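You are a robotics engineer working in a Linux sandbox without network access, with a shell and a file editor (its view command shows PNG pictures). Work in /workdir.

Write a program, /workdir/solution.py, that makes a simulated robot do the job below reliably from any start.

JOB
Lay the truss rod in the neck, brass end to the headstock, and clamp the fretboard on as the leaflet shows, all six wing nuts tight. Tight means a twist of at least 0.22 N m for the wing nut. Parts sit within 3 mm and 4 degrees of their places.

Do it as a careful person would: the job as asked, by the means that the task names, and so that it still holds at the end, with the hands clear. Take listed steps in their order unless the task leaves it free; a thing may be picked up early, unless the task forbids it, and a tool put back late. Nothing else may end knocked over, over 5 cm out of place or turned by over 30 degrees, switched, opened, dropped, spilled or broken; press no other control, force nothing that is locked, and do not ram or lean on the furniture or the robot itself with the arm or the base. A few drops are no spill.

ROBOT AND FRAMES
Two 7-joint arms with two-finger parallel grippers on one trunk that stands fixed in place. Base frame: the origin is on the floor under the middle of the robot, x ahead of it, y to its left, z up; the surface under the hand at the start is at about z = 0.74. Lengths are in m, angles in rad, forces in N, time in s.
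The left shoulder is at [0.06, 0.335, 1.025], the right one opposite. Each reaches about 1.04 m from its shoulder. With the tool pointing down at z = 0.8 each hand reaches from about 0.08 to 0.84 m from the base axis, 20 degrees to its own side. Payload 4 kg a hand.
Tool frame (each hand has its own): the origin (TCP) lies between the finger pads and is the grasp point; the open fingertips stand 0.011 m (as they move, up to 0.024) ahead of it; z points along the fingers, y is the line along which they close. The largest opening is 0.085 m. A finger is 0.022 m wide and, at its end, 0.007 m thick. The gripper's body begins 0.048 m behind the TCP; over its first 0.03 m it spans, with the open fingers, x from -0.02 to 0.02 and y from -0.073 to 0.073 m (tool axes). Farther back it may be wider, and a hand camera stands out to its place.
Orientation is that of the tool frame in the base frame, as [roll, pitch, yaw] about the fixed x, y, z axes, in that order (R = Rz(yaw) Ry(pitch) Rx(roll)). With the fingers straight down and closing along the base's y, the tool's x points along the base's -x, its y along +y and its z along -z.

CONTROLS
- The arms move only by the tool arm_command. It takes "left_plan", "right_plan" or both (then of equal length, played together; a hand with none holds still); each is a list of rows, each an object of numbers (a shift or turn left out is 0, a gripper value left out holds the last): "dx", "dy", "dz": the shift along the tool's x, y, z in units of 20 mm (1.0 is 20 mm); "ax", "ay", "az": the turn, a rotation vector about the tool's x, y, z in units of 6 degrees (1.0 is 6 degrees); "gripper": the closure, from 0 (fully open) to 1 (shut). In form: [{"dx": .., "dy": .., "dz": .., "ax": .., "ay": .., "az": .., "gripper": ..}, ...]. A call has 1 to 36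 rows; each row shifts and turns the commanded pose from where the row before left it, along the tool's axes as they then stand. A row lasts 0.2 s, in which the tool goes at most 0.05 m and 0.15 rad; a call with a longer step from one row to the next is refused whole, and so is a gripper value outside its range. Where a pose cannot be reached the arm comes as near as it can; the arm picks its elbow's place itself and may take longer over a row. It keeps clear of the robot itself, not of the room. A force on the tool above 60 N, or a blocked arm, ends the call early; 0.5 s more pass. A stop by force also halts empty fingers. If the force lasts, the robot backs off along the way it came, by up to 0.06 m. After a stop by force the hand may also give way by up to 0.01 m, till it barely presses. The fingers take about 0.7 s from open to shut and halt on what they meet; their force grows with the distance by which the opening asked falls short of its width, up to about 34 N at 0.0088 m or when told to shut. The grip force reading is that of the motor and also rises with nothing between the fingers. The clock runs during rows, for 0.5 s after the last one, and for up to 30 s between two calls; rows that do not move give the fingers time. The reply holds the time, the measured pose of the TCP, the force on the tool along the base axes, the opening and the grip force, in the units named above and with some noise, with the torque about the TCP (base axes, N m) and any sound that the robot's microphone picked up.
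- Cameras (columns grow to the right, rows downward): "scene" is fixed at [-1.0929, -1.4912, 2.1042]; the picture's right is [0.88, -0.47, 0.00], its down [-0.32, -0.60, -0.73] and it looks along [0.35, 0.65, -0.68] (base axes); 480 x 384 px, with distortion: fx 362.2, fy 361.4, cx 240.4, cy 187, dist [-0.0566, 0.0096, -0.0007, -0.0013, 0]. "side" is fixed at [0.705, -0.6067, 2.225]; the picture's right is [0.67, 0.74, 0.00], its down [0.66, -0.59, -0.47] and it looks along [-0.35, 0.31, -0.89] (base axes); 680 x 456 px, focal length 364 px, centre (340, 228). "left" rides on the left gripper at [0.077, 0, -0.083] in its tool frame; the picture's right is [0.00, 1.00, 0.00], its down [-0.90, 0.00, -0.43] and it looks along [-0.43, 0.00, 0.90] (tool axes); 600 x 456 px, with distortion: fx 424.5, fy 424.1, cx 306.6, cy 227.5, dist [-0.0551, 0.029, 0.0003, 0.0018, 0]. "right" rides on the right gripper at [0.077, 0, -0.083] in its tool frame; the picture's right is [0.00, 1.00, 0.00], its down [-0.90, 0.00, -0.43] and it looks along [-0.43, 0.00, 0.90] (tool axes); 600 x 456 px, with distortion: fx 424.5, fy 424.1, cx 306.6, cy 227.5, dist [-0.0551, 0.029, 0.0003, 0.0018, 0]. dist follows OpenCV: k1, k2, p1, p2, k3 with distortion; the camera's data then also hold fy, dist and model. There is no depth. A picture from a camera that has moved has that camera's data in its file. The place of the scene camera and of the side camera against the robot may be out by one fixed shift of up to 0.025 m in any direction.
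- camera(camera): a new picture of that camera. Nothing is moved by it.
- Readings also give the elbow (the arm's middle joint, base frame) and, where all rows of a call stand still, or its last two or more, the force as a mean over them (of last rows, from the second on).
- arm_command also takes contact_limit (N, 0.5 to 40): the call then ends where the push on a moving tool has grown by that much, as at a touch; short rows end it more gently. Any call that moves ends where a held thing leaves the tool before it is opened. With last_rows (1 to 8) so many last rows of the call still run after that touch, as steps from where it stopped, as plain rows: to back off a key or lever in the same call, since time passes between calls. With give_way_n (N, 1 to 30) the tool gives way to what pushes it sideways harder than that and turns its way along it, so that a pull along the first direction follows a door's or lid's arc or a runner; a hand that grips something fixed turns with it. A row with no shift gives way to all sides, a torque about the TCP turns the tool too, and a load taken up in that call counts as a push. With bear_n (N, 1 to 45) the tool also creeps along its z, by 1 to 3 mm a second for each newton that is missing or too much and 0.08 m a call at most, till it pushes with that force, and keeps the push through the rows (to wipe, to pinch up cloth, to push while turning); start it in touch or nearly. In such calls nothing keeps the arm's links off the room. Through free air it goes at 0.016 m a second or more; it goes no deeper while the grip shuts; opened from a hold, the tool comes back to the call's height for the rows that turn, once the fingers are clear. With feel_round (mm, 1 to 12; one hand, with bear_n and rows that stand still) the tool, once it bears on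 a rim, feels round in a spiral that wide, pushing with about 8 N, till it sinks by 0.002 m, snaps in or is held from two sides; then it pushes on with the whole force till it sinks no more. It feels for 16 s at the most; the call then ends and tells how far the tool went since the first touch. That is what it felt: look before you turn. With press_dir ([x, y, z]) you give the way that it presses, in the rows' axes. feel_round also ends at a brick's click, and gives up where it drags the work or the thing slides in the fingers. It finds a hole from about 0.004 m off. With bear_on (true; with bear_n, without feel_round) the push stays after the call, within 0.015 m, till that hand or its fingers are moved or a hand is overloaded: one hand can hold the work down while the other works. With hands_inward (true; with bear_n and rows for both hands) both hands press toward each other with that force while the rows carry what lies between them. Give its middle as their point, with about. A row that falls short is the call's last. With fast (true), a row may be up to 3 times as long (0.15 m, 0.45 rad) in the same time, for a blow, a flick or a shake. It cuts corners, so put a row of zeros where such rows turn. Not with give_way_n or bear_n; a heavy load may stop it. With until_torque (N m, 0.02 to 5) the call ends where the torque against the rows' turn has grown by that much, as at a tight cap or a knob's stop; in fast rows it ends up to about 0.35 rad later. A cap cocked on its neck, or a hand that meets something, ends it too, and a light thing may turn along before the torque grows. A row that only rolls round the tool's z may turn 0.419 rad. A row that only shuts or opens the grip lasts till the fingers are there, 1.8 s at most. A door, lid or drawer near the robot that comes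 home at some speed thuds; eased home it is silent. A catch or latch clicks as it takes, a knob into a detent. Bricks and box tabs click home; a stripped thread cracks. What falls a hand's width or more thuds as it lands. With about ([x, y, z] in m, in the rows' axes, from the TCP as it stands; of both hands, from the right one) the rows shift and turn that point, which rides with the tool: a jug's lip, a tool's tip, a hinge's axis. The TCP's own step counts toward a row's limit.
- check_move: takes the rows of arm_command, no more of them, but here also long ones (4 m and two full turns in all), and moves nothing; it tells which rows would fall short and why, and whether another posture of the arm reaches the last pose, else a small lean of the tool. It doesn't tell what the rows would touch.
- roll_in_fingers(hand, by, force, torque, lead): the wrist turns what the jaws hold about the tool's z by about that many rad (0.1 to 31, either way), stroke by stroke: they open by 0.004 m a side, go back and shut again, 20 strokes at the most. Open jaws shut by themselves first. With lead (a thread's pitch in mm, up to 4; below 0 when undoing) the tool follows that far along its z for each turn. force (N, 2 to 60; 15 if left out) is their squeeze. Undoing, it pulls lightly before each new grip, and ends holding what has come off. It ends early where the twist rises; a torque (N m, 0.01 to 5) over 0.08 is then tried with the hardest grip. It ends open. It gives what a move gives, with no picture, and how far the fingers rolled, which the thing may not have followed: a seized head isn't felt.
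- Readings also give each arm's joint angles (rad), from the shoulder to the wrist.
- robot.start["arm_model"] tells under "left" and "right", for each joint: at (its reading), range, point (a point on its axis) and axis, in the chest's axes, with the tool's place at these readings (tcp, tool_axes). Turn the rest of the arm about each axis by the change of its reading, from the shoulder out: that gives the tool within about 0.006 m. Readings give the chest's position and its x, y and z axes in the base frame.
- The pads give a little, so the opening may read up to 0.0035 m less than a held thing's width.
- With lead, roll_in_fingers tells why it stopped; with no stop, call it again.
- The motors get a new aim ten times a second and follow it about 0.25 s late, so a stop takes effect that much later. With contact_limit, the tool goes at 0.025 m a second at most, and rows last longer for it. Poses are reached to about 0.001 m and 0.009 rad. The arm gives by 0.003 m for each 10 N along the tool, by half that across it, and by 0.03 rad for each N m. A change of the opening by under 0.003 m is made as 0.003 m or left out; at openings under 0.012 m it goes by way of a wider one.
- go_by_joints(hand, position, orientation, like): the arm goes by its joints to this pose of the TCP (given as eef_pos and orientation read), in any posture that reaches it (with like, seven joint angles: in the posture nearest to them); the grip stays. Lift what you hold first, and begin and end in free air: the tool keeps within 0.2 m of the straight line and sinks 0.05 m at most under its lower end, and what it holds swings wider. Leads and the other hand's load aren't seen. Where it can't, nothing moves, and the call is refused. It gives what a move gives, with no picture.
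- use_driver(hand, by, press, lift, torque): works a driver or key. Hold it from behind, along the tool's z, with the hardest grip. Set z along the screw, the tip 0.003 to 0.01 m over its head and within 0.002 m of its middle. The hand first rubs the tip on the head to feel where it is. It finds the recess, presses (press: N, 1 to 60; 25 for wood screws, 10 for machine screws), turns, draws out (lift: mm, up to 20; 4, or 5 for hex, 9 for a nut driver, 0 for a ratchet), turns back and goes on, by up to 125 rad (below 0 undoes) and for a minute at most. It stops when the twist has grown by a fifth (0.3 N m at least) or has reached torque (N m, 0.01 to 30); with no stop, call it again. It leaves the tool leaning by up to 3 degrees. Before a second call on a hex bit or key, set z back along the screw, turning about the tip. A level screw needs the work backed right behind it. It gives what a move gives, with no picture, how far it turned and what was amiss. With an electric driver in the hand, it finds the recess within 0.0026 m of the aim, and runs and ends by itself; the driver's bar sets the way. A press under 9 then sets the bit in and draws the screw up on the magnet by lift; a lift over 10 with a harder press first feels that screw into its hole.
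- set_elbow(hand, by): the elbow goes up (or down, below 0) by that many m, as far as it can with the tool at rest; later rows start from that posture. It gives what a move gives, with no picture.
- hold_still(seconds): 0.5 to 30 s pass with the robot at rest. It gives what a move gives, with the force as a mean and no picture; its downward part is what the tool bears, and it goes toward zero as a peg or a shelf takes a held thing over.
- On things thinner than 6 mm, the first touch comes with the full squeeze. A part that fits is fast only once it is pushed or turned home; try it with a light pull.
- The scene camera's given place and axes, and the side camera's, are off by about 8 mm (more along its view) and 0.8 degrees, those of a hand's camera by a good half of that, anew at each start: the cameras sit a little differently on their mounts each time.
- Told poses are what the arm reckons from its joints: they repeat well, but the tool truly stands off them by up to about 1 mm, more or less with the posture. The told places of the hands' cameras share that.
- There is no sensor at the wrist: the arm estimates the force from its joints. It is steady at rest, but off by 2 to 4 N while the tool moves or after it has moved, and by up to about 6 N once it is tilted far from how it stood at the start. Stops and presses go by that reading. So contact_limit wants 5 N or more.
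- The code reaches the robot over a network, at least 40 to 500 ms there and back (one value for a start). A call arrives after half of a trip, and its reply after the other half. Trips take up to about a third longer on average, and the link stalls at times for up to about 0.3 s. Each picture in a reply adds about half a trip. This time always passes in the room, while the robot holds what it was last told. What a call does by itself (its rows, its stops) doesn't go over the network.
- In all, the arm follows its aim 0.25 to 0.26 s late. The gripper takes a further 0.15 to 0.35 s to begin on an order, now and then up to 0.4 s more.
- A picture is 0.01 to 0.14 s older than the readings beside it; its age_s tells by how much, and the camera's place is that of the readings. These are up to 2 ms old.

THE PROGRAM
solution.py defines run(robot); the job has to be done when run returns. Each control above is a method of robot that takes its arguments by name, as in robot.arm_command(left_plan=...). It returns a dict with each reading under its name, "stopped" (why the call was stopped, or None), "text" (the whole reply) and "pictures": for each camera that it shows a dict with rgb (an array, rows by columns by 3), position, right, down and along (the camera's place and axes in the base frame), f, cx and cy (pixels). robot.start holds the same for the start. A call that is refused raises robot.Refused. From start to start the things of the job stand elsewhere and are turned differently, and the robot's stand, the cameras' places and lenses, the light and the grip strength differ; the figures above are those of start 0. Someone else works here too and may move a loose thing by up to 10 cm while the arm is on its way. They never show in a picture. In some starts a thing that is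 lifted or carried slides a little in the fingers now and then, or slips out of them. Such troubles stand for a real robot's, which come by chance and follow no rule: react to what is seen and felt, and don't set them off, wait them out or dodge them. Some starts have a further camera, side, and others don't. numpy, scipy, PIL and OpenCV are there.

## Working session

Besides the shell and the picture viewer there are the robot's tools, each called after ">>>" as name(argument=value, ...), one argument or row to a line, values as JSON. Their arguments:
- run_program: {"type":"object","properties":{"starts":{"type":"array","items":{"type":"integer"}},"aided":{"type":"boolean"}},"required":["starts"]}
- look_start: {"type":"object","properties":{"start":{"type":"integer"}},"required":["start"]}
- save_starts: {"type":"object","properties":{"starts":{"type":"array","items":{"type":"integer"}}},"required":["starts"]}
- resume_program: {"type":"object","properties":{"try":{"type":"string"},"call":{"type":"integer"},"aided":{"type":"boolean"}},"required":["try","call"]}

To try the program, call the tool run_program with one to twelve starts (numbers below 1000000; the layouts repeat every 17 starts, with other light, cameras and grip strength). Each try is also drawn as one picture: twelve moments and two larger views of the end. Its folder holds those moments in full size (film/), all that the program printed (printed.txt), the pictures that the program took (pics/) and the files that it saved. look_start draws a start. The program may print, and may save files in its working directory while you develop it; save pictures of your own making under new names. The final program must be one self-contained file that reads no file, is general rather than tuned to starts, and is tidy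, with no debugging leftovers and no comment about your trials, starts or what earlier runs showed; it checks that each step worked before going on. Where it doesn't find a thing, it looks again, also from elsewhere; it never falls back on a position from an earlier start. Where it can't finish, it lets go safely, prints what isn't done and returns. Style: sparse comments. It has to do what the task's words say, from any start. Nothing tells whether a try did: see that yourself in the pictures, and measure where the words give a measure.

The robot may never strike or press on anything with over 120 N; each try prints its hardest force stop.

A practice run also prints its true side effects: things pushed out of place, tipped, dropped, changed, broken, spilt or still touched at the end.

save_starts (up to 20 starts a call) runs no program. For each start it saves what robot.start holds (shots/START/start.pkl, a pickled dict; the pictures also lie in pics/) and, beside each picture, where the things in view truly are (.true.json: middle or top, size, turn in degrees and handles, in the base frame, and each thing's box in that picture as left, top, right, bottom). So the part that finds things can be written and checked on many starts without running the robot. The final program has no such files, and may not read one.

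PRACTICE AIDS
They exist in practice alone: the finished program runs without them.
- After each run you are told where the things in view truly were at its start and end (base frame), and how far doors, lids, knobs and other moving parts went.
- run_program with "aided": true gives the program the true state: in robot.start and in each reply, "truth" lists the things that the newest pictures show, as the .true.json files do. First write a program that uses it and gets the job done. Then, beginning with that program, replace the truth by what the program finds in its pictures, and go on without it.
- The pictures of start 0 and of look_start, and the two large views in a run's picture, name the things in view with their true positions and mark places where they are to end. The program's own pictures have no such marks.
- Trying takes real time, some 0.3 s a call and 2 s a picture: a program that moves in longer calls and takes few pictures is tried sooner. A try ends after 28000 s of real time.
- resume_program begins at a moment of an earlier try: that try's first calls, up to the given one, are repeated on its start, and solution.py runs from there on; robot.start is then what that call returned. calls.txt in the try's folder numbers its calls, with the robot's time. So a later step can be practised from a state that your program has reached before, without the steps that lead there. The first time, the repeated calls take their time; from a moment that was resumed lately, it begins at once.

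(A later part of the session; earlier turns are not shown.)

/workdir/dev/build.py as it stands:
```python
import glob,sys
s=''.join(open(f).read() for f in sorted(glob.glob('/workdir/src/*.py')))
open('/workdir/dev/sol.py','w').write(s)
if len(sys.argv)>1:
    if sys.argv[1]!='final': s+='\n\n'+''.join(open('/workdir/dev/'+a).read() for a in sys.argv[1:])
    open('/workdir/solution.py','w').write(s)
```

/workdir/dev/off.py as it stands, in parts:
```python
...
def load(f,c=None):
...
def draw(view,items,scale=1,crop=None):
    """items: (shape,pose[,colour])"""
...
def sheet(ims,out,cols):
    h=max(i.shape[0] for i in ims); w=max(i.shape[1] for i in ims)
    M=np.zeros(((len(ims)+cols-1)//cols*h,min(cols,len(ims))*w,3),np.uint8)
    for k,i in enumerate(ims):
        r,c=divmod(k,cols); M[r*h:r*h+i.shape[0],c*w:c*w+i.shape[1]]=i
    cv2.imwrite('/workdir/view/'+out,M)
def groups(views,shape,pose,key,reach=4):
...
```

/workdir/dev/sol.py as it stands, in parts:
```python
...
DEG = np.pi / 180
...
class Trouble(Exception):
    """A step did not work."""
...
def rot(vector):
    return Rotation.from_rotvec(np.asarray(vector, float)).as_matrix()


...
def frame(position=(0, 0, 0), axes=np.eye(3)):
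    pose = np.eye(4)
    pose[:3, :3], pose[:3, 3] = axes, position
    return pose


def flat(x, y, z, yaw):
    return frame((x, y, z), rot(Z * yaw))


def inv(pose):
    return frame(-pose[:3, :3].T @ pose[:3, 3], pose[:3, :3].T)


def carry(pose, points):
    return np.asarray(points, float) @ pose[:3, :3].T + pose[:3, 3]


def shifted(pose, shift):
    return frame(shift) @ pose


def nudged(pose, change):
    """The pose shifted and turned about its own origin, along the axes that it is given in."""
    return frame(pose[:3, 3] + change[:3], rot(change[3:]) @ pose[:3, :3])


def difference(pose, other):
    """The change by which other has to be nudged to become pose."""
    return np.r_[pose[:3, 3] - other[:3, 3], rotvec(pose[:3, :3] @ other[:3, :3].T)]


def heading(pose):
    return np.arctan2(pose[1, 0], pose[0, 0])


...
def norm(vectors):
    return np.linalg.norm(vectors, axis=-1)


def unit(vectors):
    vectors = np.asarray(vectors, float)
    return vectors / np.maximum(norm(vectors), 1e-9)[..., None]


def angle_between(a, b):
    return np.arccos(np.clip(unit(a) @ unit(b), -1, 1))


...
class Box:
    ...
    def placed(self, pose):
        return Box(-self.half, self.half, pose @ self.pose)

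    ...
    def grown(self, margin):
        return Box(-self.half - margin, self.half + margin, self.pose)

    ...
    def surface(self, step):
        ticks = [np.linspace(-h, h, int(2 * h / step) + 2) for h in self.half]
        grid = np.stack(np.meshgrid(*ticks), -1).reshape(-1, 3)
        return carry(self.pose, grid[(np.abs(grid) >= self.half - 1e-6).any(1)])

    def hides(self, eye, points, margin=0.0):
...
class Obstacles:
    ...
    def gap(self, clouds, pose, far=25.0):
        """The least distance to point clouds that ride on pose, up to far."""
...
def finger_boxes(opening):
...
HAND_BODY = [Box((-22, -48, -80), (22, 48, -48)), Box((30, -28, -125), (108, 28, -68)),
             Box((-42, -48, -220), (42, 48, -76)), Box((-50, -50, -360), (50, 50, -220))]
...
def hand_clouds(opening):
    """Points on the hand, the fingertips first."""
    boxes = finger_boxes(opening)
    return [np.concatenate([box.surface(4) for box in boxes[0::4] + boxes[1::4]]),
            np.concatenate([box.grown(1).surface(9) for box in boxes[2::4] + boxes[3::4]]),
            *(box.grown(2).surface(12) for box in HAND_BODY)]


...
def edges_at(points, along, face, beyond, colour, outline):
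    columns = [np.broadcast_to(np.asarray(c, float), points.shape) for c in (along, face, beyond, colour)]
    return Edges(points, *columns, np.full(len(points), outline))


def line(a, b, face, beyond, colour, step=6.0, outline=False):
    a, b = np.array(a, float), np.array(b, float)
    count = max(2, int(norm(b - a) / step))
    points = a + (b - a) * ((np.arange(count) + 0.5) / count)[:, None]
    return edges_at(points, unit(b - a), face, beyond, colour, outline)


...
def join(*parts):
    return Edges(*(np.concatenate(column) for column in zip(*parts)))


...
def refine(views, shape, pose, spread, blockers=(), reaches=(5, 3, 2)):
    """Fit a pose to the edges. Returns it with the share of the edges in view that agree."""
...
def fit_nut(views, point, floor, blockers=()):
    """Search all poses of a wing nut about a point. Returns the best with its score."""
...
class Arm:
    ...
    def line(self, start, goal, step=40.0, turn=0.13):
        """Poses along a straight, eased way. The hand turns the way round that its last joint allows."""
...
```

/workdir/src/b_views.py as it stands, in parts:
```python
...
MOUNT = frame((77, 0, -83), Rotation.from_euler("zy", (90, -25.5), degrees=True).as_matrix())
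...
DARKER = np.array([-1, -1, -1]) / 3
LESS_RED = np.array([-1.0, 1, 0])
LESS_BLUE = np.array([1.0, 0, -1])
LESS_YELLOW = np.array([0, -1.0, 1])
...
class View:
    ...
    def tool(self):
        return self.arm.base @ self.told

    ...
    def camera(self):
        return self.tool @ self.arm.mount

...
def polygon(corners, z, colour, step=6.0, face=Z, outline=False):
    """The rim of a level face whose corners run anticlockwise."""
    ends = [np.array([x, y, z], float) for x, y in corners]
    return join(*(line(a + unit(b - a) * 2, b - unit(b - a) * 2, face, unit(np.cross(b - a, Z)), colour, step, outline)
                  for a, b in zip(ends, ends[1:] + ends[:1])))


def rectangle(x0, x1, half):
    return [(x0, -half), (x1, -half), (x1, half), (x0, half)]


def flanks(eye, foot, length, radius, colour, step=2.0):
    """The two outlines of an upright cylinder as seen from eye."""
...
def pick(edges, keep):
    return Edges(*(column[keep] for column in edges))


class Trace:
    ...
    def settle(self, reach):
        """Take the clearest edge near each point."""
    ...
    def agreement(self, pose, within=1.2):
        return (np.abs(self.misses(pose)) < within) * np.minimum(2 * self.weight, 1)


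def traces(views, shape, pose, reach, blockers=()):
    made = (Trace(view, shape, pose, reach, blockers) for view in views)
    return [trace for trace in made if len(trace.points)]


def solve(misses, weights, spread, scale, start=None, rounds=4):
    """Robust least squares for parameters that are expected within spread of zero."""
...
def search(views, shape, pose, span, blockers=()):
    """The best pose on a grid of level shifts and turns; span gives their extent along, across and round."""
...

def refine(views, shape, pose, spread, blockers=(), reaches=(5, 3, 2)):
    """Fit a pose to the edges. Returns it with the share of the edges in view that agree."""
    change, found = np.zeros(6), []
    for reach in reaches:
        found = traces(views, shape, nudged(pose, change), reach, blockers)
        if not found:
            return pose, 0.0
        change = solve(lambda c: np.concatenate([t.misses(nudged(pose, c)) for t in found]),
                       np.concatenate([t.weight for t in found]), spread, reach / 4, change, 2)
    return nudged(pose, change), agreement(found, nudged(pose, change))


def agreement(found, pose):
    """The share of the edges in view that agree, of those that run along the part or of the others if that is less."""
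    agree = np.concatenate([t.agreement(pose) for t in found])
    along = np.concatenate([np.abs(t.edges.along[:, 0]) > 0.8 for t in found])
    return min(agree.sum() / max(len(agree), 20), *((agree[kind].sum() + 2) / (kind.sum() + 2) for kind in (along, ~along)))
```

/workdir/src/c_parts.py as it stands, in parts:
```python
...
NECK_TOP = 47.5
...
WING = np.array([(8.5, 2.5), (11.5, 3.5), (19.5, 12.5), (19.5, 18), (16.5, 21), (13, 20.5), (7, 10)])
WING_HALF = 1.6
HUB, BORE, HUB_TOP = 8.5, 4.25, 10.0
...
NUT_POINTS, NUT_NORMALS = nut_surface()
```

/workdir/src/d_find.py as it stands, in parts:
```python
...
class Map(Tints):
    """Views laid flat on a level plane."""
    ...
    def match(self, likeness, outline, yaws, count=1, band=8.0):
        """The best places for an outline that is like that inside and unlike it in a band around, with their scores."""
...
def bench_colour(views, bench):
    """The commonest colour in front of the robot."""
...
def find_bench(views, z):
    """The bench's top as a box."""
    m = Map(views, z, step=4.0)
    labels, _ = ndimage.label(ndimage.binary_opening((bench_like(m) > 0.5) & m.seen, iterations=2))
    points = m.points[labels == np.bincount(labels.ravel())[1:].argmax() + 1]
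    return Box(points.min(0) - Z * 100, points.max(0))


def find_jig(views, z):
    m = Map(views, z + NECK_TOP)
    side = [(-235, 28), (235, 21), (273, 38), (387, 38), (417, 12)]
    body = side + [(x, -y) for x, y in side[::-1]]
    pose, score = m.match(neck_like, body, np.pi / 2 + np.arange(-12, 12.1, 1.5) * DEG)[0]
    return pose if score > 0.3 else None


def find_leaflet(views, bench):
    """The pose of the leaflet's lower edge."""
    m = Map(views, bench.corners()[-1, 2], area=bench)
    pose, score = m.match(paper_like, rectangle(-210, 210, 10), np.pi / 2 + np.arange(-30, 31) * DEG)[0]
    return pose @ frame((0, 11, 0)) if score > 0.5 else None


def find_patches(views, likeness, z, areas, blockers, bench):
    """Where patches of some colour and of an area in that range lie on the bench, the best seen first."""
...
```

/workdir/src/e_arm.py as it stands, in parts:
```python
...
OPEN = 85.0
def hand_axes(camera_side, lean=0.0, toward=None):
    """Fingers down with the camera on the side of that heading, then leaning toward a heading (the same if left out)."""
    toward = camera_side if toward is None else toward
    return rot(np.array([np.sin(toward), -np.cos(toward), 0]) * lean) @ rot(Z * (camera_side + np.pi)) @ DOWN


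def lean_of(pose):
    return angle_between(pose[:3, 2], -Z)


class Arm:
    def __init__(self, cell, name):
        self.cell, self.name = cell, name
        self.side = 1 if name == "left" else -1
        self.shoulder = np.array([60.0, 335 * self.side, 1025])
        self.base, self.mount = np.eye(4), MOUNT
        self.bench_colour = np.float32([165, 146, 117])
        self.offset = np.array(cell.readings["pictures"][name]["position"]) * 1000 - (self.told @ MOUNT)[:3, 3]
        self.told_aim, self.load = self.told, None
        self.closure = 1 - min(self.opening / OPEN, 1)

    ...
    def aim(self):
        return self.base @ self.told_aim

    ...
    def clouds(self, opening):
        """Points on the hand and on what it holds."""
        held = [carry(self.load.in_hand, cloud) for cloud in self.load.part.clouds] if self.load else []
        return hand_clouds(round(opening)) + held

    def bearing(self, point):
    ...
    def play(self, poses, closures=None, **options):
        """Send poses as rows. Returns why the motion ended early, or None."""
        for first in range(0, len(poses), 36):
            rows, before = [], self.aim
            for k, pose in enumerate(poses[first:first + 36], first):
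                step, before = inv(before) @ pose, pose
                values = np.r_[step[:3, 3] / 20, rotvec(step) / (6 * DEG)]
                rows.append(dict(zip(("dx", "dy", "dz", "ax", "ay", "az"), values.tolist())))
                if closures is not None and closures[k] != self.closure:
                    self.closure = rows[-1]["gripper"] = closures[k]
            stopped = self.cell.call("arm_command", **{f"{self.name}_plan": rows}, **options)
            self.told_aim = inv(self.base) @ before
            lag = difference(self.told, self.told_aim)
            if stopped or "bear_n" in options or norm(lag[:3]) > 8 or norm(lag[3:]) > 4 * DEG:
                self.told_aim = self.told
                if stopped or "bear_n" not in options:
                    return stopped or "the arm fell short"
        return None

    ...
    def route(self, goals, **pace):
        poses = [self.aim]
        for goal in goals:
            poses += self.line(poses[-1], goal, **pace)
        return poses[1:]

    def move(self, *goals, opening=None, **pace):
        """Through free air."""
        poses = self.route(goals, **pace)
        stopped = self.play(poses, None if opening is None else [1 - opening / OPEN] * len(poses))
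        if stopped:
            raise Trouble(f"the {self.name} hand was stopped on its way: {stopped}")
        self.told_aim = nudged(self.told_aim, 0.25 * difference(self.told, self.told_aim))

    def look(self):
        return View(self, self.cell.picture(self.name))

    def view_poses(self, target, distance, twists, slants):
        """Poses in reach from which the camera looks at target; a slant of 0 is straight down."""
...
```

View /workdir/view/a.png

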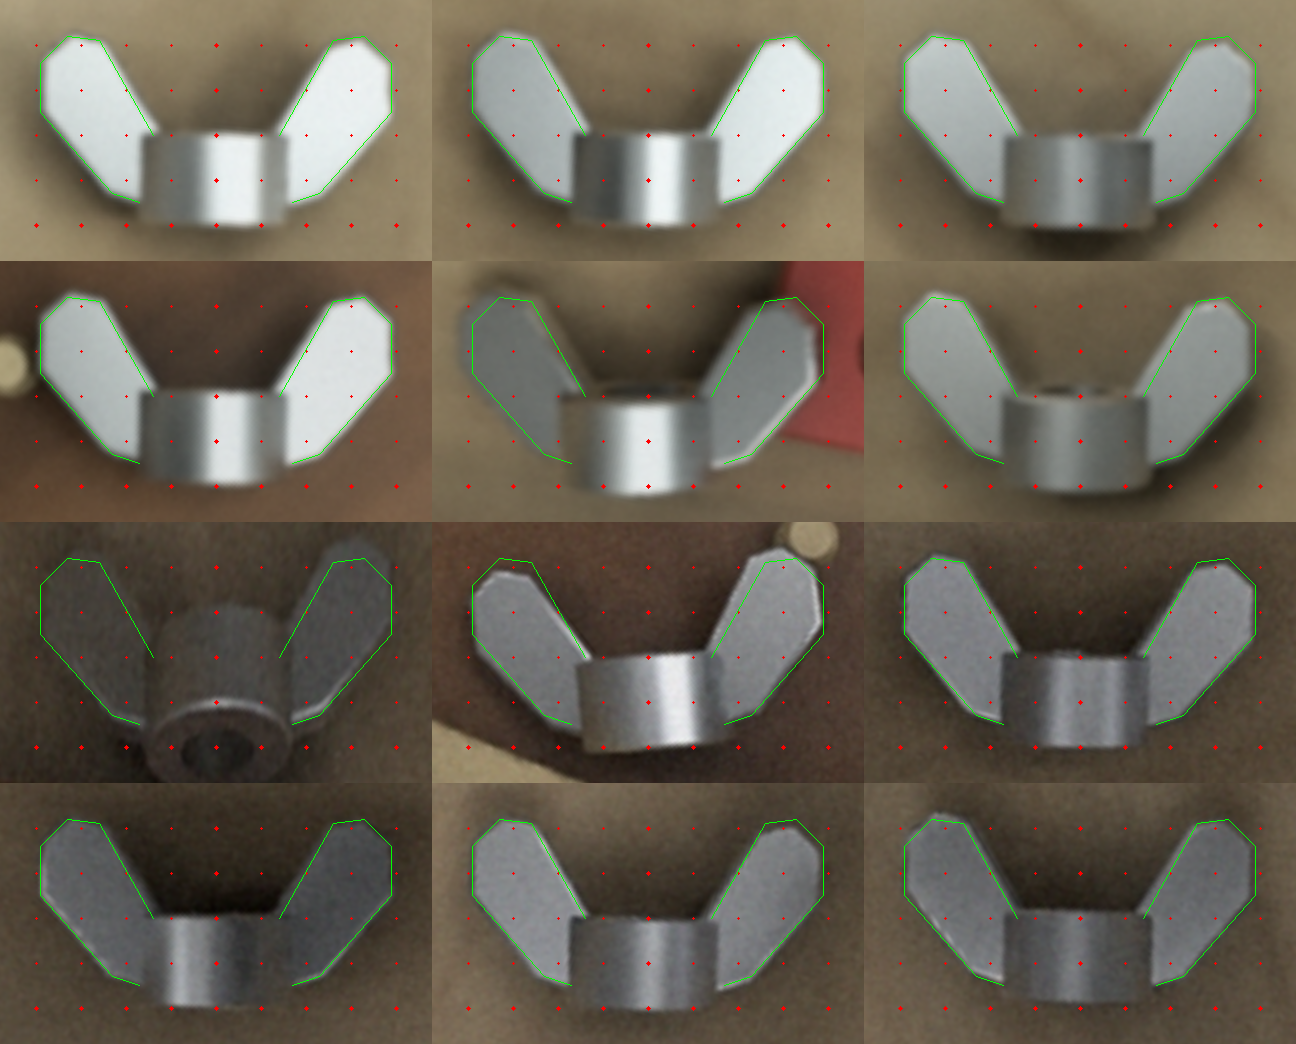

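```bash
cd /workdir; cat >> src/c_parts.py <<'E'
NUT_EDGES = join(
    *(line((s * a[0], t * WING_HALF, a[1]), (s * b[0], t * WING_HALF, b[1]), t * Y,
           unit((s * (b - a)[1], 0, (a - b)[0])), ANY, 1.5)
      for a, b in zip(WING, WING[1:]) for s in (-1, 1) for t in (-1, 1)),
    *(ring((0, 0, z), radius, ANY, radius == BORE, 32, face) for z, face in ((0, -Z), (HUB_TOP, Z)) for radius in (BORE, HUB)),
    *(edges_at(e.point, e.along, e.beyond, e.face, ANY, True)
      for e in (ring((0, 0, z), HUB, ANY, False, 32, face) for z, face in ((0, -Z), (HUB_TOP, Z)))))
E
python3 dev/build.py; cat > dev/t18.py <<'E'
from off import *
ims=[];G=[]
for r in ('runs/010_start1','runs/010_start9'):
  for k in range(6):
    c,vs,d=load(f'{r}/nut{k}.pkl'); z=d['jig'][2,3]-NECK_TOP; t=time.time(); out=[]
    for V in (vs,vs[:2]):
        p,s=fit_nut(V,d['point'],z); p,sh=refine(V,NUT_EDGES,p,(1,1,1,.1,.1,.1),reaches=(3,2,2))
        out.append('%s tilt %.0f roll %.0f low %.1f sh %.2f'%(carry(p,(0,0,10.5)),angle_between(p[:3,2],Z)/DEG,np.arcsin(p[2,0])/DEG,carry(p,NUT_POINTS)[:,2].min()-z,sh))
        if V is vs:
            G.append(groups(vs,NUT_EDGES,p,lambda e:('w',tuple(np.round([e.beyond[0]*np.sign(e.point[0]),e.beyond[2]],1).tolist())) if abs(e.face[1])==1 and abs(e.point[1])<2 else ('r',round(e.point[2]),round(norm(e.point[:2])),bool(e.outline)),3))
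            if k%2==0: ims+=[draw(v,[(NUT_EDGES,p)],2.2,(carry(p,(0,0,10)),62)) for v in vs]
    print(k,*out)
for key in sorted({k for g in G for k in g},key=str): print(key,np.median([g[key][0] for g in G if key in g]),end='; ')
sheet(ims,'a.png',6)
E
python3 dev/t18.py
```

```text
0 [ 387.38 -268.82  748.15] tilt 93 roll 0 low 0.8 sh 0.69 [ 387.1  -269.24  747.34] tilt 93 roll -2 low -0.0 sh 0.69
1 [ 381.4  -385.96  747.85] tilt 93 roll 1 low 0.5 sh 0.62 [ 381.41 -385.73  747.19] tilt 96 roll 4 low 0.0 sh 0.62
2 [ 588.01 -411.68  747.34] tilt 93 roll 2 low 0.0 sh 0.63 [ 587.9  -411.75  748.45] tilt 89 roll 2 low 0.9 sh 0.75
3 [ 516.57 -239.44  757.39] tilt 91 roll -1 low 10.0 sh 0.71 [ 516.74 -239.1   756.92] tilt 90 roll 1 low 9.5 sh 0.75
4 [747.13 -61.26 749.32] tilt 84 roll 23 low 0.9 sh 0.54 [747.03 -61.25 749.42] tilt 86 roll 23 low 1.4 sh 0.57
5 [ 919.93 -141.28  748.24] tilt 95 roll -4 low 0.9 sh 0.71 [ 919.92 -141.38  748.5 ] tilt 96 roll 4 low 1.3 sh 0.73
0 [ 484.83 -376.06  748.25] tilt 121 roll -1 low 0.5 sh 0.74 [ 484.91 -376.43  749.16] tilt 126 roll -4 low 0.3 sh 0.50
1 [ 560.98 -483.83  757.45] tilt 91 roll 15 low 8.2 sh 0.61 [ 561.36 -482.96  757.07] tilt 99 roll 18 low 7.9 sh 0.60
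2 [ 443.15 -602.35  748.  ] tilt 93 roll -3 low -1.2 sh 0.70 [ 443.16 -602.33  748.21] tilt 93 roll 1 low -1.0 sh 0.81
3 [ 850.57 -571.76  748.78] tilt 92 roll 1 low -0.4 sh 0.68 [ 850.25 -571.22  749.45] tilt 93 roll 2 low 0.3 sh 0.64
4 [ 720.92 -615.48  749.42] tilt 91 roll -1 low 0.2 sh 0.66 [ 720.64 -615.4   748.82] tilt 92 roll -1 low -0.4 sh 0.68
5 [ 556.79 -596.6   749.01] tilt 91 roll 1 low -0.2 sh 0.70 [ 556.56 -597.1   748.22] tilt 90 roll 1 low -1.0 sh 0.81
('r', 0, 4, False) 0.2; ('r', 0, 8, False) -0.23; ('r', 0, 8, True) -0.23; ('r', 0, 9, False) -0.41; ('r', 10, 4, False) 0.05; ('r', 10, 8, False) -0.14; ('r', 10, 8, True) -0.235; ('w', (-0.1, 1.0)) -0.31; ('w', (-0.9, 0.5)) 0.41000000000000003; ('w', (0.3, -0.9)) 0.125; ('w', (0.7, -0.7)) 0.11499999999999999; ('w', (0.7, 0.7)) -0.33; ('w', (1.0, 0.0)) -0.22; 
```

View /workdir/view/a.png

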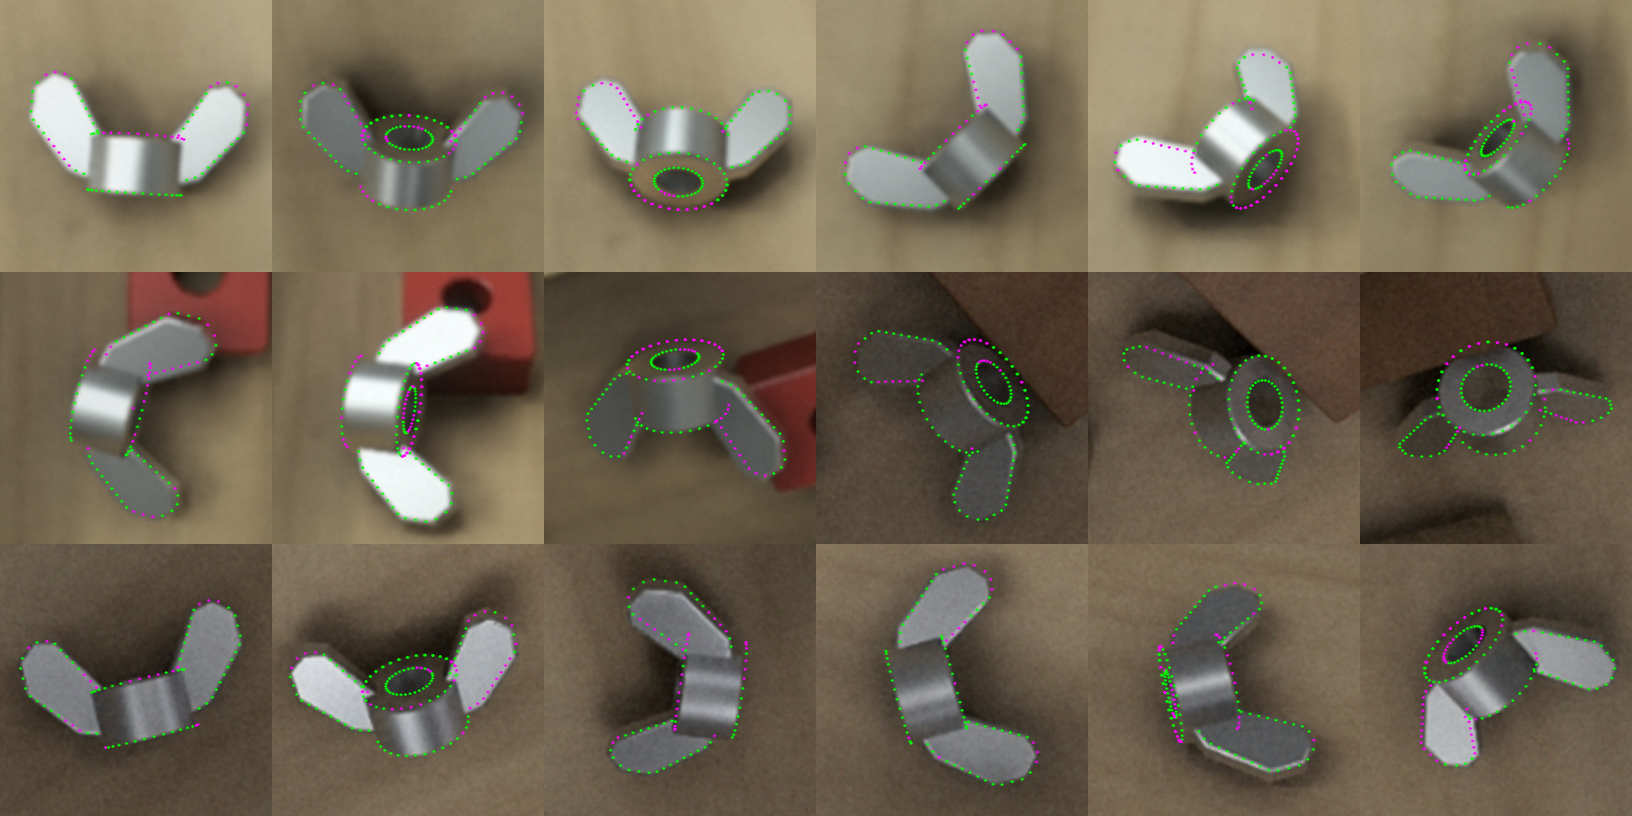

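```bash
cd /workdir; cat > src/c_parts.py <<'E'


# ---------------------------------------------------------------- the parts
# A part's frame lies in the middle of its top face, with x along it (toward the headstock) and z up.

NECK_TOP = 47.5
PIN_HOLES = np.array([(-195.0, 12, 0), (195, -12, 0)])
CHANNEL = (-203.6, 222.8, 3.6)
STUD_TOP = 53.5
STUDS = np.array([(x, y, STUD_TOP) for x in (-150, 0, 150) for y in (47, -47)], float)
TAPER = [(-235, -28.3), (235, -21), (235, 21), (-235, 28.3)]

NECK = join(polygon(rectangle(*CHANNEL)[::-1], 0, DARKER, 5),
            *(line((x, -2.2, 0), (x, 2.2, 0), Z, X * s, DARKER, 1) for x, s in ((CHANNEL[0], 1), (CHANNEL[1], -1))),
            *(ring(hole, 2.8, DARKER, hole=True, count=24) for hole in PIN_HOLES),
            pick(*(lambda e: (e, e.point[:, 0] < 234))(polygon(TAPER, 0, LESS_RED, 8, outline=True))))

FINGERS = join(*(part for s in (-1, 1) for part in (
    line((11, s * 43.9, -24), (11, s * 43.9, 4), X, -s * Y, DARKER, 2),
    line((11, s * 49, -24), (11, s * 49, -3), X, s * Y, DARKER, 2),
    line((11, s * 44.8, -26.4), (11, s * 48.2, -26.4), X, -Z, DARKER, 0.7),
    line((10, s * 43.5, 8.7), (10, s * 48, 8.7), X, Z, -DARKER, 0.7),
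    line((-5, s * 42.5, 10.8), (5, s * 42.5, 10.8), -s * Y, Z, -DARKER, 1.5),
    line((-11, s * 42.5, -18), (-11, s * 42.5, 4), -s * Y, -X, -DARKER, 2))))

JIG_BOXES = [Box((-256, -66, -NECK_TOP), (426, 66, -22)), Box((-235, -28, -22), (0, 28, 0)),
             Box((0, -24.6, -22), (235, 24.6, 0)), Box((235, -39, -22), (417, 39, 0))]
STUD_BOXES = [Box(stud - (4, 4, 76), stud + (4, 4, 0)) for stud in STUDS]
LEAFLET_BOX = Box((-216, -130, 0), (216, 3, 305), frame(axes=rot(X * 30 * DEG)))
REST_BOXES = [Box((-152, -35, -23), (152, 35, -14)), *(Box((x - 7, -33, -14), (x + 7, 33, -6)) for x in (-130, 130))]


def block(corners, height, colour, step):
    """The outline of a prism."""
    return join(polygon(corners, 0, colour, step, outline=True), polygon(corners, -height, colour, step, -Z, True))


def rod_edges(eye):
    across = unit((eye + Z * 4.5) * (0, 1, 1))
    parts = []
    for out in (np.cross(X, across), np.cross(across, X)):
        rim = np.sign(out) * (0, 1, 2.5) + out * 2 - Z * 4.5
        parts.append(line(rim - X * 196, rim + X * 186, across, out, LESS_BLUE, 5))
    ends = ((-212.3, ANY, False), (-199.8, LESS_BLUE, False), (190.3, LESS_BLUE, False), (212.3, LESS_YELLOW, True))
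    return join(*parts, *(line((x, -1.6, 0), (x, 1.6, 0), Z, X * np.sign(x), colour, 0.5, outline)
                          for x, colour, outline in ends))


def pin_edges(eye):
    ends = ((0, Z), (-30, -Z))
    return join(flanks(eye, -Z * 28.5, 27, 2.5, ANY, 1.0), *(ring(Z * z, 1.8, ANY, face=face) for z, face in ends),
                *(ring(Z * z - face, 2.5, ANY, face=face, outline=True) for z, face in ends))


DOTS = [(x, 0) for x in (149.7, 89.6, 36.1, -11.6, -125.5, -155.6, -182.2)] + [(-73.5, 10), (-73.5, -10)]
FRETBOARD_EDGES = join(block(TAPER, 6, ANY, 12), *(ring((x, y, 0), 3.1, DARKER) for x, y in DOTS),
                       *(ring(hole, 2.9, ANY, hole=True) for hole in PIN_HOLES))
CAUL_EDGES = join(polygon(rectangle(-220, 220, 25), 0, DARKER),
                  *(ring(hole, 3.2, DARKER, hole=True, count=24) for hole in PIN_HOLES))
BAR_EDGES = join(block(rectangle(-62, 62, 12.4), 11.5, LESS_RED, 3),
                 *(ring((x, 0, 0), 4.85, DARKER, hole=True, count=24) for x in (-47, 47)))
BOARD_EDGES = join(block(rectangle(-85, 85, 70), 9, LESS_RED, 6),
                   polygon([(-45, -60), (45, -60), (45, -36), (-45, -36)], 12, DARKER, 3))
BOARD_PINS = np.array([(-28.0, -48, 32), (28, -48, 32)])

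# The wing nut's frame lies in the middle of its underside, with x along the wings.
WING = np.array([(8.5, 2.4), (11.5, 3.4), (19.3, 12.3), (19.3, 17.8), (16.3, 20.7), (12.6, 20.3), (6.6, 10)])
WING_HALF, HUB, BORE, HUB_TOP = 1.6, 8.3, 4.15, 10.0
HUB_FACES = ((0, -Z), (HUB_TOP, Z))
NUT_EDGES = join(
    *(line((s * a[0], t * WING_HALF, a[1]), (s * b[0], t * WING_HALF, b[1]), t * Y,
           unit((s * (b - a)[1], 0, (a - b)[0])), ANY, 1.5)
      for a, b in zip(WING, WING[1:]) for s in (-1, 1) for t in (-1, 1)),
    *(ring(Z * z, radius, ANY, radius == BORE, 32, face) for z, face in HUB_FACES for radius in (BORE, HUB)),
    *(edges_at(e.point, e.along, e.beyond, e.face, ANY, True)
      for e in (ring(Z * z, HUB, ANY, False, 32, face) for z, face in HUB_FACES)))


def nut_surface(step=1.6):
    """Evenly spread points on a wing nut, and their normals."""
    spots = []
    for a, b in itertools.product(np.arange(-19.6, 21, step), repeat=2):
        if BORE < np.hypot(a, b) < HUB:
            spots += [(a, b, z, *face) for z, face in HUB_FACES]
        if cv2.pointPolygonTest(np.float32(WING), (abs(a), b), False) > 0 and (abs(a) > HUB or b > HUB_TOP):
            spots += [(a, s * WING_HALF, b, *(s * Y)) for s in (-1, 1)]
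    for angle, z in itertools.product(np.arange(0, 2 * np.pi, step / HUB), np.arange(step / 2, HUB_TOP, step)):
        out = rot(Z * angle) @ X
        spots.append((*(out * HUB + Z * z), *out))
    for (a, b), s, y in itertools.product(zip(WING, WING[1:]), (-1, 1), (-step / 2, step / 2)):
        out = unit(b - a)[::-1] * (1, -1)
        spots += [(s * x, y, z, s * out[0], 0, out[1]) for x, z in np.linspace(a, b, round(norm(b - a) / step) + 1)[1:]]
    return np.hsplit(np.array(spots, np.float32), 2)


NUT_POINTS, NUT_NORMALS = nut_surface()

# Where the jaws may take a part: the line along which they close, and how far below it the fingertips may reach.
Pinch = namedtuple("Pinch", "point axis width depths cost")


class Part:
    def __init__(self, name, edges, boxes, pinches=(), leans=(0,), skews=(0,), rolls=(0,), spare=12.0, cloud=None):
        self.name, self.edges, self.boxes, self.pinches, self.spare = name, edges, boxes, pinches, spare
        self.leans, self.skews, self.rolls = (np.unique([a, np.negative(a)]) * DEG for a in (leans, skews, rolls))
        self.cloud = np.concatenate([box.surface(5) for box in boxes]) if cloud is None else cloud
        self.long = np.ptp(self.cloud[:, 0]) > 300


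ROD = Part("truss rod", rod_edges, [Box((-212.5, -3, -9), (212.5, 3, 0))],
           [Pinch((x, 0, 0), Y, 6, (5.5,), abs(x) / 40) for x in (0, -15, 15)], (0, 10), rolls=(0, 4, 8, 12))
FRETBOARD = Part("fretboard", FRETBOARD_EDGES, [Box((-235, -27, -6), (0, 27, 0)), Box((0, -23.5, -6), (235, 23.5, 0))],
                 [Pinch((x, 0, 0), Y, 49.3 - 0.031 * x, (7,), abs(x + 25) / 40) for x in (-25, 22)], (0, 10, 20), spare=10)
CAUL = Part("caul", CAUL_EDGES, [Box((-220, -25, -24), (220, 25, 0))],
            [Pinch((x, 0, 0), Y, 50, (20,), 0) for x in (-22, 22)], (0, 10, 20, 30), spare=10)
BAR = Part("clamp bar", BAR_EDGES, [Box((-62, -12.5, -12), (62, 12.5, 0))],
           [Pinch((x, 0, 0), Y, 25, (10.3,), abs(x) / 40) for x in (0, -18, 18)], range(0, 51, 10), (0, 15, 30, 45, 55), (0, 5))
PIN = Part("pin", pin_edges, [Box((-2.5, -2.5, -30), (2.5, 2.5, 0))],
           [Pinch((0, 0, 0), rot(Z * a * DEG) @ Y, 5, (11,), 0) for a in range(0, 180, 15)], (0, 8, 16, 24, 32))
BOARD = Part("nut board", BOARD_EDGES, [Box((-85, -70, -9), (85, 70, 0)), Box((-45, -60, 0), (45, -36, 12)),
                                        *(Box((x - 3, y - 3, 0), (x + 3, y + 3, 12)) for x in (-57.5, 0, 57.5) for y in (2, 46))])
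BY_HUB = Pinch((0, 0, 9), Y, 17, (7.5,), 0)
BY_TIPS = Pinch((0, 0, 15), X, 39, (7.2, 5, 3), 0)
BY_ENDS = Pinch((0, 0, 10), Z, 18, (7.2, 5, 3), 0)
NUT = Part("wing nut", NUT_EDGES, [Box((-7.5, -7.5, 0), (7.5, 7.5, 10)), Box((-19.5, -1.6, 9), (19.5, 1.6, 21)), Box((-14, -1.6, 3), (14, 1.6, 9))],
           [BY_HUB, BY_TIPS, BY_ENDS], (0, 10, 20, 30, 36, 45, 54, 60), (0, 12, 24), (0, 8), cloud=NUT_POINTS[::3])


class Thing:
    def __init__(self, part, pose):
        self.part, self.pose, self.fitted = part, pose, False

    @property
    def boxes(self):
        return [box.placed(self.pose) for box in self.part.boxes]

    @property
    def middle(self):
        return carry(self.pose, self.part.cloud.mean(0))
E
python3 - <<'E'
s=open('/workdir/src/b_views.py').read()
a=s.index('def refine('); b=s.index('def agreement(found')
s=s[:a]+'''def refine(views, shape, pose, spread, blockers=(), reaches=(5, 3, 2), about=None):
    """Fit a pose to the edges; spread is along and round the axes of about. Returns it with the edges' agreement."""
    about = pose if about is None else about
    local, change, found = inv(about) @ pose, np.zeros(6), []

    def changed(c):
        return about @ frame(c[:3], rot(c[3:])) @ local

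    for reach in reaches:
        found = traces(views, shape, changed(change), reach, blockers)
        if not found:
            return pose, 0.0
        change = solve(lambda c: np.concatenate([t.misses(changed(c)) for t in found]),
                       np.concatenate([t.weight for t in found]), spread, reach / 4, change, 2)
    return changed(change), agreement(found, changed(change))


'''+s[b:]
open('/workdir/src/b_views.py','w').write(s)

s=open('/workdir/src/e_arm.py').read()
s=s.replace('''        self.told_aim, self.load = self.told, None
''','''        self.told_aim, self.load, self.in_hand = self.told, None, None
''')
s=s.replace('''        held = [carry(self.load.in_hand, cloud) for cloud in self.load.part.clouds] if self.load else []
        return hand_clouds(round(opening)) + held
''','''        return hand_clouds(round(opening)) + ([carry(self.in_hand, self.load.part.cloud)] if self.load else [])
''')
s=s.replace('''            self.told_aim = inv(self.base) @ before
''','''            self.told_aim = inv(self.base) @ before
            if self.load:
                self.load.pose = self.tool @ self.in_hand
''')
s=s.replace('''    def look(self):''','''    def settle(self, goal, within=0.3, turn=0.3 * DEG):
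        """Make up for the joints' friction."""
        for _ in range(4):
            error = difference(goal, self.tool)
            if norm(error[:3]) < within and norm(error[3:]) < turn:
                break
            poses = self.route([nudged(self.aim, error)], step=5, turn=0.03)
            self.play(poses + poses[-1:])

    def jaws(self, opening):
        self.play([self.aim] * 2, [1 - opening / OPEN] * 2)

    def feel(self, way, limit=6.0, step=1.0):
        """Go that way until something is touched. Returns how far the tool went."""
        start, count = self.tool[:3, 3], int(np.ceil(norm(way) / step))
        self.play([shifted(self.aim, way * (k + 1) / count) for k in range(count)], contact_limit=limit)
        return (self.tool[:3, 3] - start) @ unit(way)

    def look(self):''')
open('/workdir/src/e_arm.py','w').write(s)
E
cat > src/f_cell.py <<'E'


# ---------------------------------------------------------------- the work cell

class Cell:
    """The robot and what it knows of the bench."""

    def __init__(self, robot):
        self.robot, self.readings, self.report = robot, dict(robot.start), ""
        self.left, self.right = Arm(self, "left"), Arm(self, "right")
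        self.arms = (self.left, self.right)
        self.level, self.bench, self.jig, self.leaflet = 740.0, None, None, []
        self.fixtures, self.things = [], []

    def call(self, control, **arguments):
        try:
            reply = getattr(self.robot, control)(**arguments)
        except self.robot.Refused as refusal:
            raise Trouble(f"{control} was refused: {refusal}") from refusal
        self.readings.update(reply)
        self.report = reply["text"]
        return reply["stopped"]

    def picture(self, camera):
        return self.robot.camera(camera=camera)["pictures"][camera]

    def nearest(self, point):
        return min(self.arms, key=lambda arm: norm(point - arm.shoulder))

    def loose(self, part):
        return [thing for thing in self.things if thing.part is part and not thing.fitted]

    def boxes(self, skip=()):
        skip = [*skip, *(arm.load for arm in self.arms)]
        return self.fixtures + [box for thing in self.things if thing not in skip for box in thing.boxes]

    def obstacles(self, arm, skip=()):
        """All that stands in an arm's way, the other hand included."""
        other = self.arms[arm is self.left]
        hand = [box.grown(12).placed(other.tool) for box in HAND_BODY + finger_boxes(other.opening)]
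        return Obstacles(self.boxes(skip) + hand + (other.load.boxes if other.load else []))

    def travel(self, arm, goal, opening=None):
        """By the lowest way that is free."""
        start, obstacles = arm.aim, self.obstacles(arm)
        clouds = arm.clouds(max(arm.opening, opening or 0))
        need = min(14, obstacles.gap(clouds, start), obstacles.gap(clouds, goal)) - 0.5
        ways = [[goal]]
        for z in (max(start[2, 3], goal[2, 3]), 850, 905, 950, 1020):
            up, over = (shifted(pose, Z * max(0, z - pose[2, 3])) for pose in (start, goal))
            middle = arm.line(up, over, step=10)
            middle = middle[len(middle) // 2]
            ways += [[up, over, goal]] + [[up, shifted(middle, X * min(0, x - middle[0, 3])), over, goal] for x in (660, 560)]
        for way in ways:
            if all(obstacles.gap(clouds, pose) > need for pose in arm.route(way, step=15, turn=0.1)):
                pace = dict(step=22, turn=0.06) if arm.load and arm.load.part.long else {}
                return arm.move(*way, opening=opening, **pace)
        raise Trouble(f"the {arm.name} hand has no free way")

    def park(self, arm):
        rest = frame((330, 500 * arm.side, 1080), hand_axes(0.3 * arm.side))
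        if norm(arm.aim[:3, 3] - rest[:3, 3]) > 20:
            self.travel(arm, rest)

    def clear_for(self, arm):
        """Take the other hand out of the way, unless it holds something."""
        other = self.arms[arm is self.left]
        if not other.load:
            self.park(other)

    def inspect(self, arm, point, distance=180.0, slants=(0.1,), skip=()):
        """Pictures of a point from different sides, at about these slants."""
        self.clear_for(arm)
        obstacles, blockers = self.obstacles(arm), self.obstacles(arm, skip).boxes
        poses = [pose for far in (distance, 1.4 * distance)
                 for pose in arm.view_poses(point, far, np.arange(-2.4, 2.5, 0.6), np.arange(-0.45, 0.95, 0.15))]
        views = []
        for slant in slants:
            def cost(pose):
                way = (pose @ MOUNT)[:3, 3] - point
                alike = sum(angle_between(way, view.camera[:3, 3] - point) < 0.5 for view in views)
                effort = 5 * abs(arm.twist(pose) - arm.twist(arm.aim)) + 12 * lean_of(pose)
                return effort + 60 * abs(angle_between(way, Z) - slant) + 0.4 * norm(way) + 100 * alike

            for pose in sorted(poses, key=cost):
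                hidden = any(box.hides((pose @ MOUNT)[:3, 3], point[None] + Z * 8, 3)[0] for box in blockers)
                if not hidden and obstacles.gap(hand_clouds(OPEN), pose) > 20:
                    self.travel(arm, pose, OPEN)
                    views.append(arm.look())
                    break
        return views

    def survey(self, spots=((690, 300), (380, 300))):
        views = []
        for arm in self.arms:
            self.clear_for(arm)
            for x, y in spots:
                self.travel(arm, next(arm.view_poses((x, y * arm.side, self.level), 530, (0,), (0, -0.2))), OPEN)
                views.append(arm.look())
        return views

    def set_up(self):
        """Find the jig and the room around it, and calibrate the hands' cameras on it."""
        self.fixtures = [Box((200, -900, 0), (1100, 900, self.level + 110))]
        views = self.survey()
        for arm in self.arms:
            arm.bench_colour = bench_colour([view for view in views if view.arm is arm], self.level)
        self.jig = find_jig(views, self.level)
        if self.jig is None:
            raise Trouble("the neck in its jig is not to be seen")
        self.calibrate([view for arm in self.arms[::-1] for view in self.calibration_views(arm)])
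        self.bench = find_bench(views, self.level)
        leaflet = find_leaflet(views, self.bench)
        self.leaflet = [] if leaflet is None else [LEAFLET_BOX.placed(leaflet)]
        self.fixtures = [Box((200, -1000, 600), (1300, 1000, self.level)), *self.leaflet,
                         *(box.placed(self.jig) for box in JIG_BOXES + STUD_BOXES)]
        self.take_stock(views)
        self.fixtures += [box.placed(thing.pose) for thing in self.loose(FRETBOARD) for box in REST_BOXES]

    def calibration_views(self, arm):
        self.clear_for(arm)
        ends = carry(self.jig, [(-190, 0, 0), (205, 0, 0)])
        spots = [p for p in np.linspace(*ends, 20) if norm((p - arm.shoulder)[:2]) < 630] or [ends[int(arm.side > 0)]]
        outer, inner = (spots[-1], spots[0]) if arm is self.left else (spots[0], spots[-1])
        views = []
        for target, distance, twist, slant in ((outer, 200, 1.7, 0.45), (inner, 230, 1.2, 0.2), (inner, 200, 0, 0),
                                               (outer, 330, 0, 0.45), (outer, 200, -0.6, 0.1), (outer, 220, -1.8, 0.45)):
            for pose in arm.view_poses(target, distance, (twist, twist / 2), (slant, 0.2, 0)):
                self.travel(arm, shifted(pose, Z * max(0, self.level + 150 - pose[2, 3])))
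                views.append(arm.look())
                break
        return views

    def calibrate(self, views):
        """Fit the cameras' mounts, the arms' places and the jig to pictures of the neck and of the fingers."""
        first, middle = self.jig, frame(self.jig[:3, 3])
        spread = 2 * [5, 5, 5, 0.01, 0.01, 0.01, 0.4, 0.4, 0.4, 0.001, 0.001, 0.001] + [10, 10, 5, 2e-4, 2e-4, 0.03]

        def apply(x):
            for arm, own in zip(self.arms, x[:24].reshape(2, 12)):
                arm.mount, arm.base = nudged(MOUNT, own[:6]), nudged(middle, own[6:]) @ inv(middle)
            self.jig = nudged(first, x[24:])

        def misses(x):
            apply(x)
            return np.concatenate([t.misses(self.jig) for t in neck] + [t.misses(None) for t in fingers])

        neck, fingers, x = [], [], np.zeros(30)
        for view in views:
            pose, share = refine([view], NECK, search([view], NECK, first, (24, 16, 1.5 * DEG)), (5, 5, 5, 0.01, 0.01, 0.02))
            neck += traces([view], NECK, pose, 2) if share > 0.5 else []
        for scale, reach in ((3, 5), (1.2, 3), (0.7, 2), (0.5, 2)):
            if len(neck) < 8:
                raise Trouble("the neck is not seen clearly")
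            x = solve(misses, np.concatenate([t.weight for t in neck] + [0.3 * t.weight for t in fingers]), spread, scale, x, 2)
            apply(x)
            neck, fingers = traces(views, NECK, self.jig, reach), traces(views, FINGERS, None, 3 * reach)
        if agreement(neck, self.jig) < 0.7:
            raise Trouble("the cameras' pictures of the neck do not agree")
        self.level = self.jig[2, 3] - NECK_TOP

    def take_stock(self, views):
        """Find all loose things anew."""
        self.things = [thing for thing in self.things if thing.fitted]
        hidden = self.leaflet + [box for thing in self.things for box in thing.boxes]
        for part, count, likeness, outline, height in LOOKS:
            count -= sum(thing.part is part for thing in self.things)
            if count:
                level = Map(views, self.level + height, hidden, self.bench)
                found = find_flat(views, level, part, likeness, outline, heading(self.jig), count)
                self.things += [Thing(part, pose) for pose in found]
        for board in self.loose(BOARD):
            self.things += [Thing(PIN, board.pose @ frame(top)) for top in BOARD_PINS]
        hidden += [box.grown(6).placed(self.jig) for box in STUD_BOXES] + [box.grown(2) for rod in self.loose(ROD) for box in rod.boxes]
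        for point in find_patches(views, steel_like, self.level + 11, (100, 900), hidden, self.bench):
            self.things.append(Thing(NUT, frame(point - Z * 11)))
E
cat >> src/d_find.py <<'E'


LOOKS = [(BOARD, 1, board_like, rectangle(-85, 85, 70), 9), (ROD, 1, rod_like, rectangle(-196, 196, 3.5), 9),
         (FRETBOARD, 1, fretboard_like, TAPER, 23), (CAUL, 1, caul_like, rectangle(-220, 220, 25), 24),
         (BAR, 3, bar_like, rectangle(-62, 62, 12.5), 12)]


def fit_flat(views, part, pose, span, blockers=()):
    pose = search(views, part.edges, pose, span, blockers)
    return refine(views, part.edges, pose, (3, 3, 0.7, 0.002, 0.0007, 0.03), blockers)


def find_flat(views, level, part, likeness, outline, yaw, count):
    """Poses of flat parts, which mostly lie along the jig."""
    found = []
    for turns in ([np.arange(-10, 11)] if part.long else []) + [np.arange(-90, 90, 1.5 if part.long else 4)]:
        found = [pose for pose, score in level.match(likeness, outline, yaw + turns * DEG, count) if score > 0.45]
        if len(found) == count:
            break
    span = (10, 6, (1.5 if part.long else 4) * DEG)
    return [max((fit_flat(views, part, pose @ flat(0, 0, 0, turn), span) for turn in (0, np.pi)), key=lambda fit: fit[1])[0]
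            for pose in found]
E
python3 dev/build.py; cat > dev/t19.py <<'E'
from off import *
for f in sorted(glob.glob('data/survey*.pkl'))+sorted(glob.glob('runs/010*/survey.pkl')):
    c,ov,d=load(f); c.jig=d['jig']; c.level=c.jig[2,3]-NECK_TOP; t=time.time()
    c.bench=find_bench(ov,c.level); c.leaflet=[LEAFLET_BOX.placed(find_leaflet(ov,c.bench))]; c.take_stock(ov)
    print(f,'%.1fs'%(time.time()-t),' '.join('%s(%.0f,%.0f,%.0f;%.1f;%.2f)'%(x.part.name[:4],*x.pose[:3,3],heading(x.pose)/DEG,agreement(traces(ov,x.part.edges,x.pose,2),x.pose)) for x in c.things if x.part not in(PIN,NUT)),len(c.loose(NUT)))
E
python3 dev/t19.py
```

```text
data/survey0.pkl 7.2s nut (559,-260,748;91.8;0.99) trus(774,376,748;90.6;1.00) fret(698,355,762;93.7;0.86) caul(690,-137,763;88.0;1.00) clam(881,-211,751;95.5;1.00) clam(760,31,751;82.5;0.93) clam(761,-155,751;90.1;1.00) 6
data/survey1.pkl 6.9s nut (535,-255,748;94.4;0.97) trus(751,330,748;90.9;1.00) fret(679,371,763;90.9;0.91) caul(683,-138,763;88.7;1.00) clam(782,-377,751;74.1;1.00) clam(775,-172,751;88.6;1.00) clam(758,11,751;90.1;0.87) 6
data/survey14.pkl 7.3s nut (539,-277,748;95.5;0.94) trus(760,336,749;92.2;1.00) fret(684,377,763;85.8;0.90) caul(689,-146,763;86.5;1.00) clam(758,10,752;89.9;0.98) clam(758,-145,752;89.9;1.00) clam(836,-227,752;56.4;1.00) 6
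data/survey5.pkl 6.9s nut (545,-254,748;90.7;0.99) trus(774,326,748;90.3;1.00) fret(686,387,762;89.9;0.92) caul(685,-150,763;90.1;1.00) clam(889,-306,751;52.8;1.00) clam(813,-141,751;1.1;0.86) clam(742,5,751;87.5;0.95) 6
data/survey8.pkl 6.7s nut (544,-157,748;92.2;0.79) trus(749,447,748;88.5;1.00) fret(678,453,763;91.2;0.88) caul(675,-84,763;93.0;1.00) clam(752,148,752;98.1;1.00) clam(877,-162,752;12.7;1.00) clam(899,-239,752;13.1;1.00) 6
data/survey9.pkl 6.1s nut (552,-469,748;90.0;0.96) trus(752,134,750;92.4;1.00) fret(684,142,764;88.4;0.84) caul(686,-332,763;90.1;1.00) clam(918,-470,752;74.4;1.00) clam(752,-196,752;90.9;1.00) clam(770,-391,752;99.4;1.00) 6
runs/010_start1/survey.pkl 5.9s nut (535,-256,748;94.3;0.96) trus(751,329,748;90.9;1.00) fret(679,371,762;90.9;0.85) caul(683,-138,763;88.7;1.00) clam(782,-377,751;74.2;1.00) clam(775,-173,751;88.6;1.00) clam(758,10,751;90.1;0.86) 6
runs/010_start9/survey.pkl 6.1s nut (553,-469,750;90.0;0.95) trus(752,135,750;92.5;0.94) fret(683,143,763;88.5;0.91) caul(686,-333,764;90.0;1.00) clam(918,-471,753;74.3;1.00) clam(752,-196,753;90.7;1.00) clam(770,-391,753;99.3;1.00) 6
```

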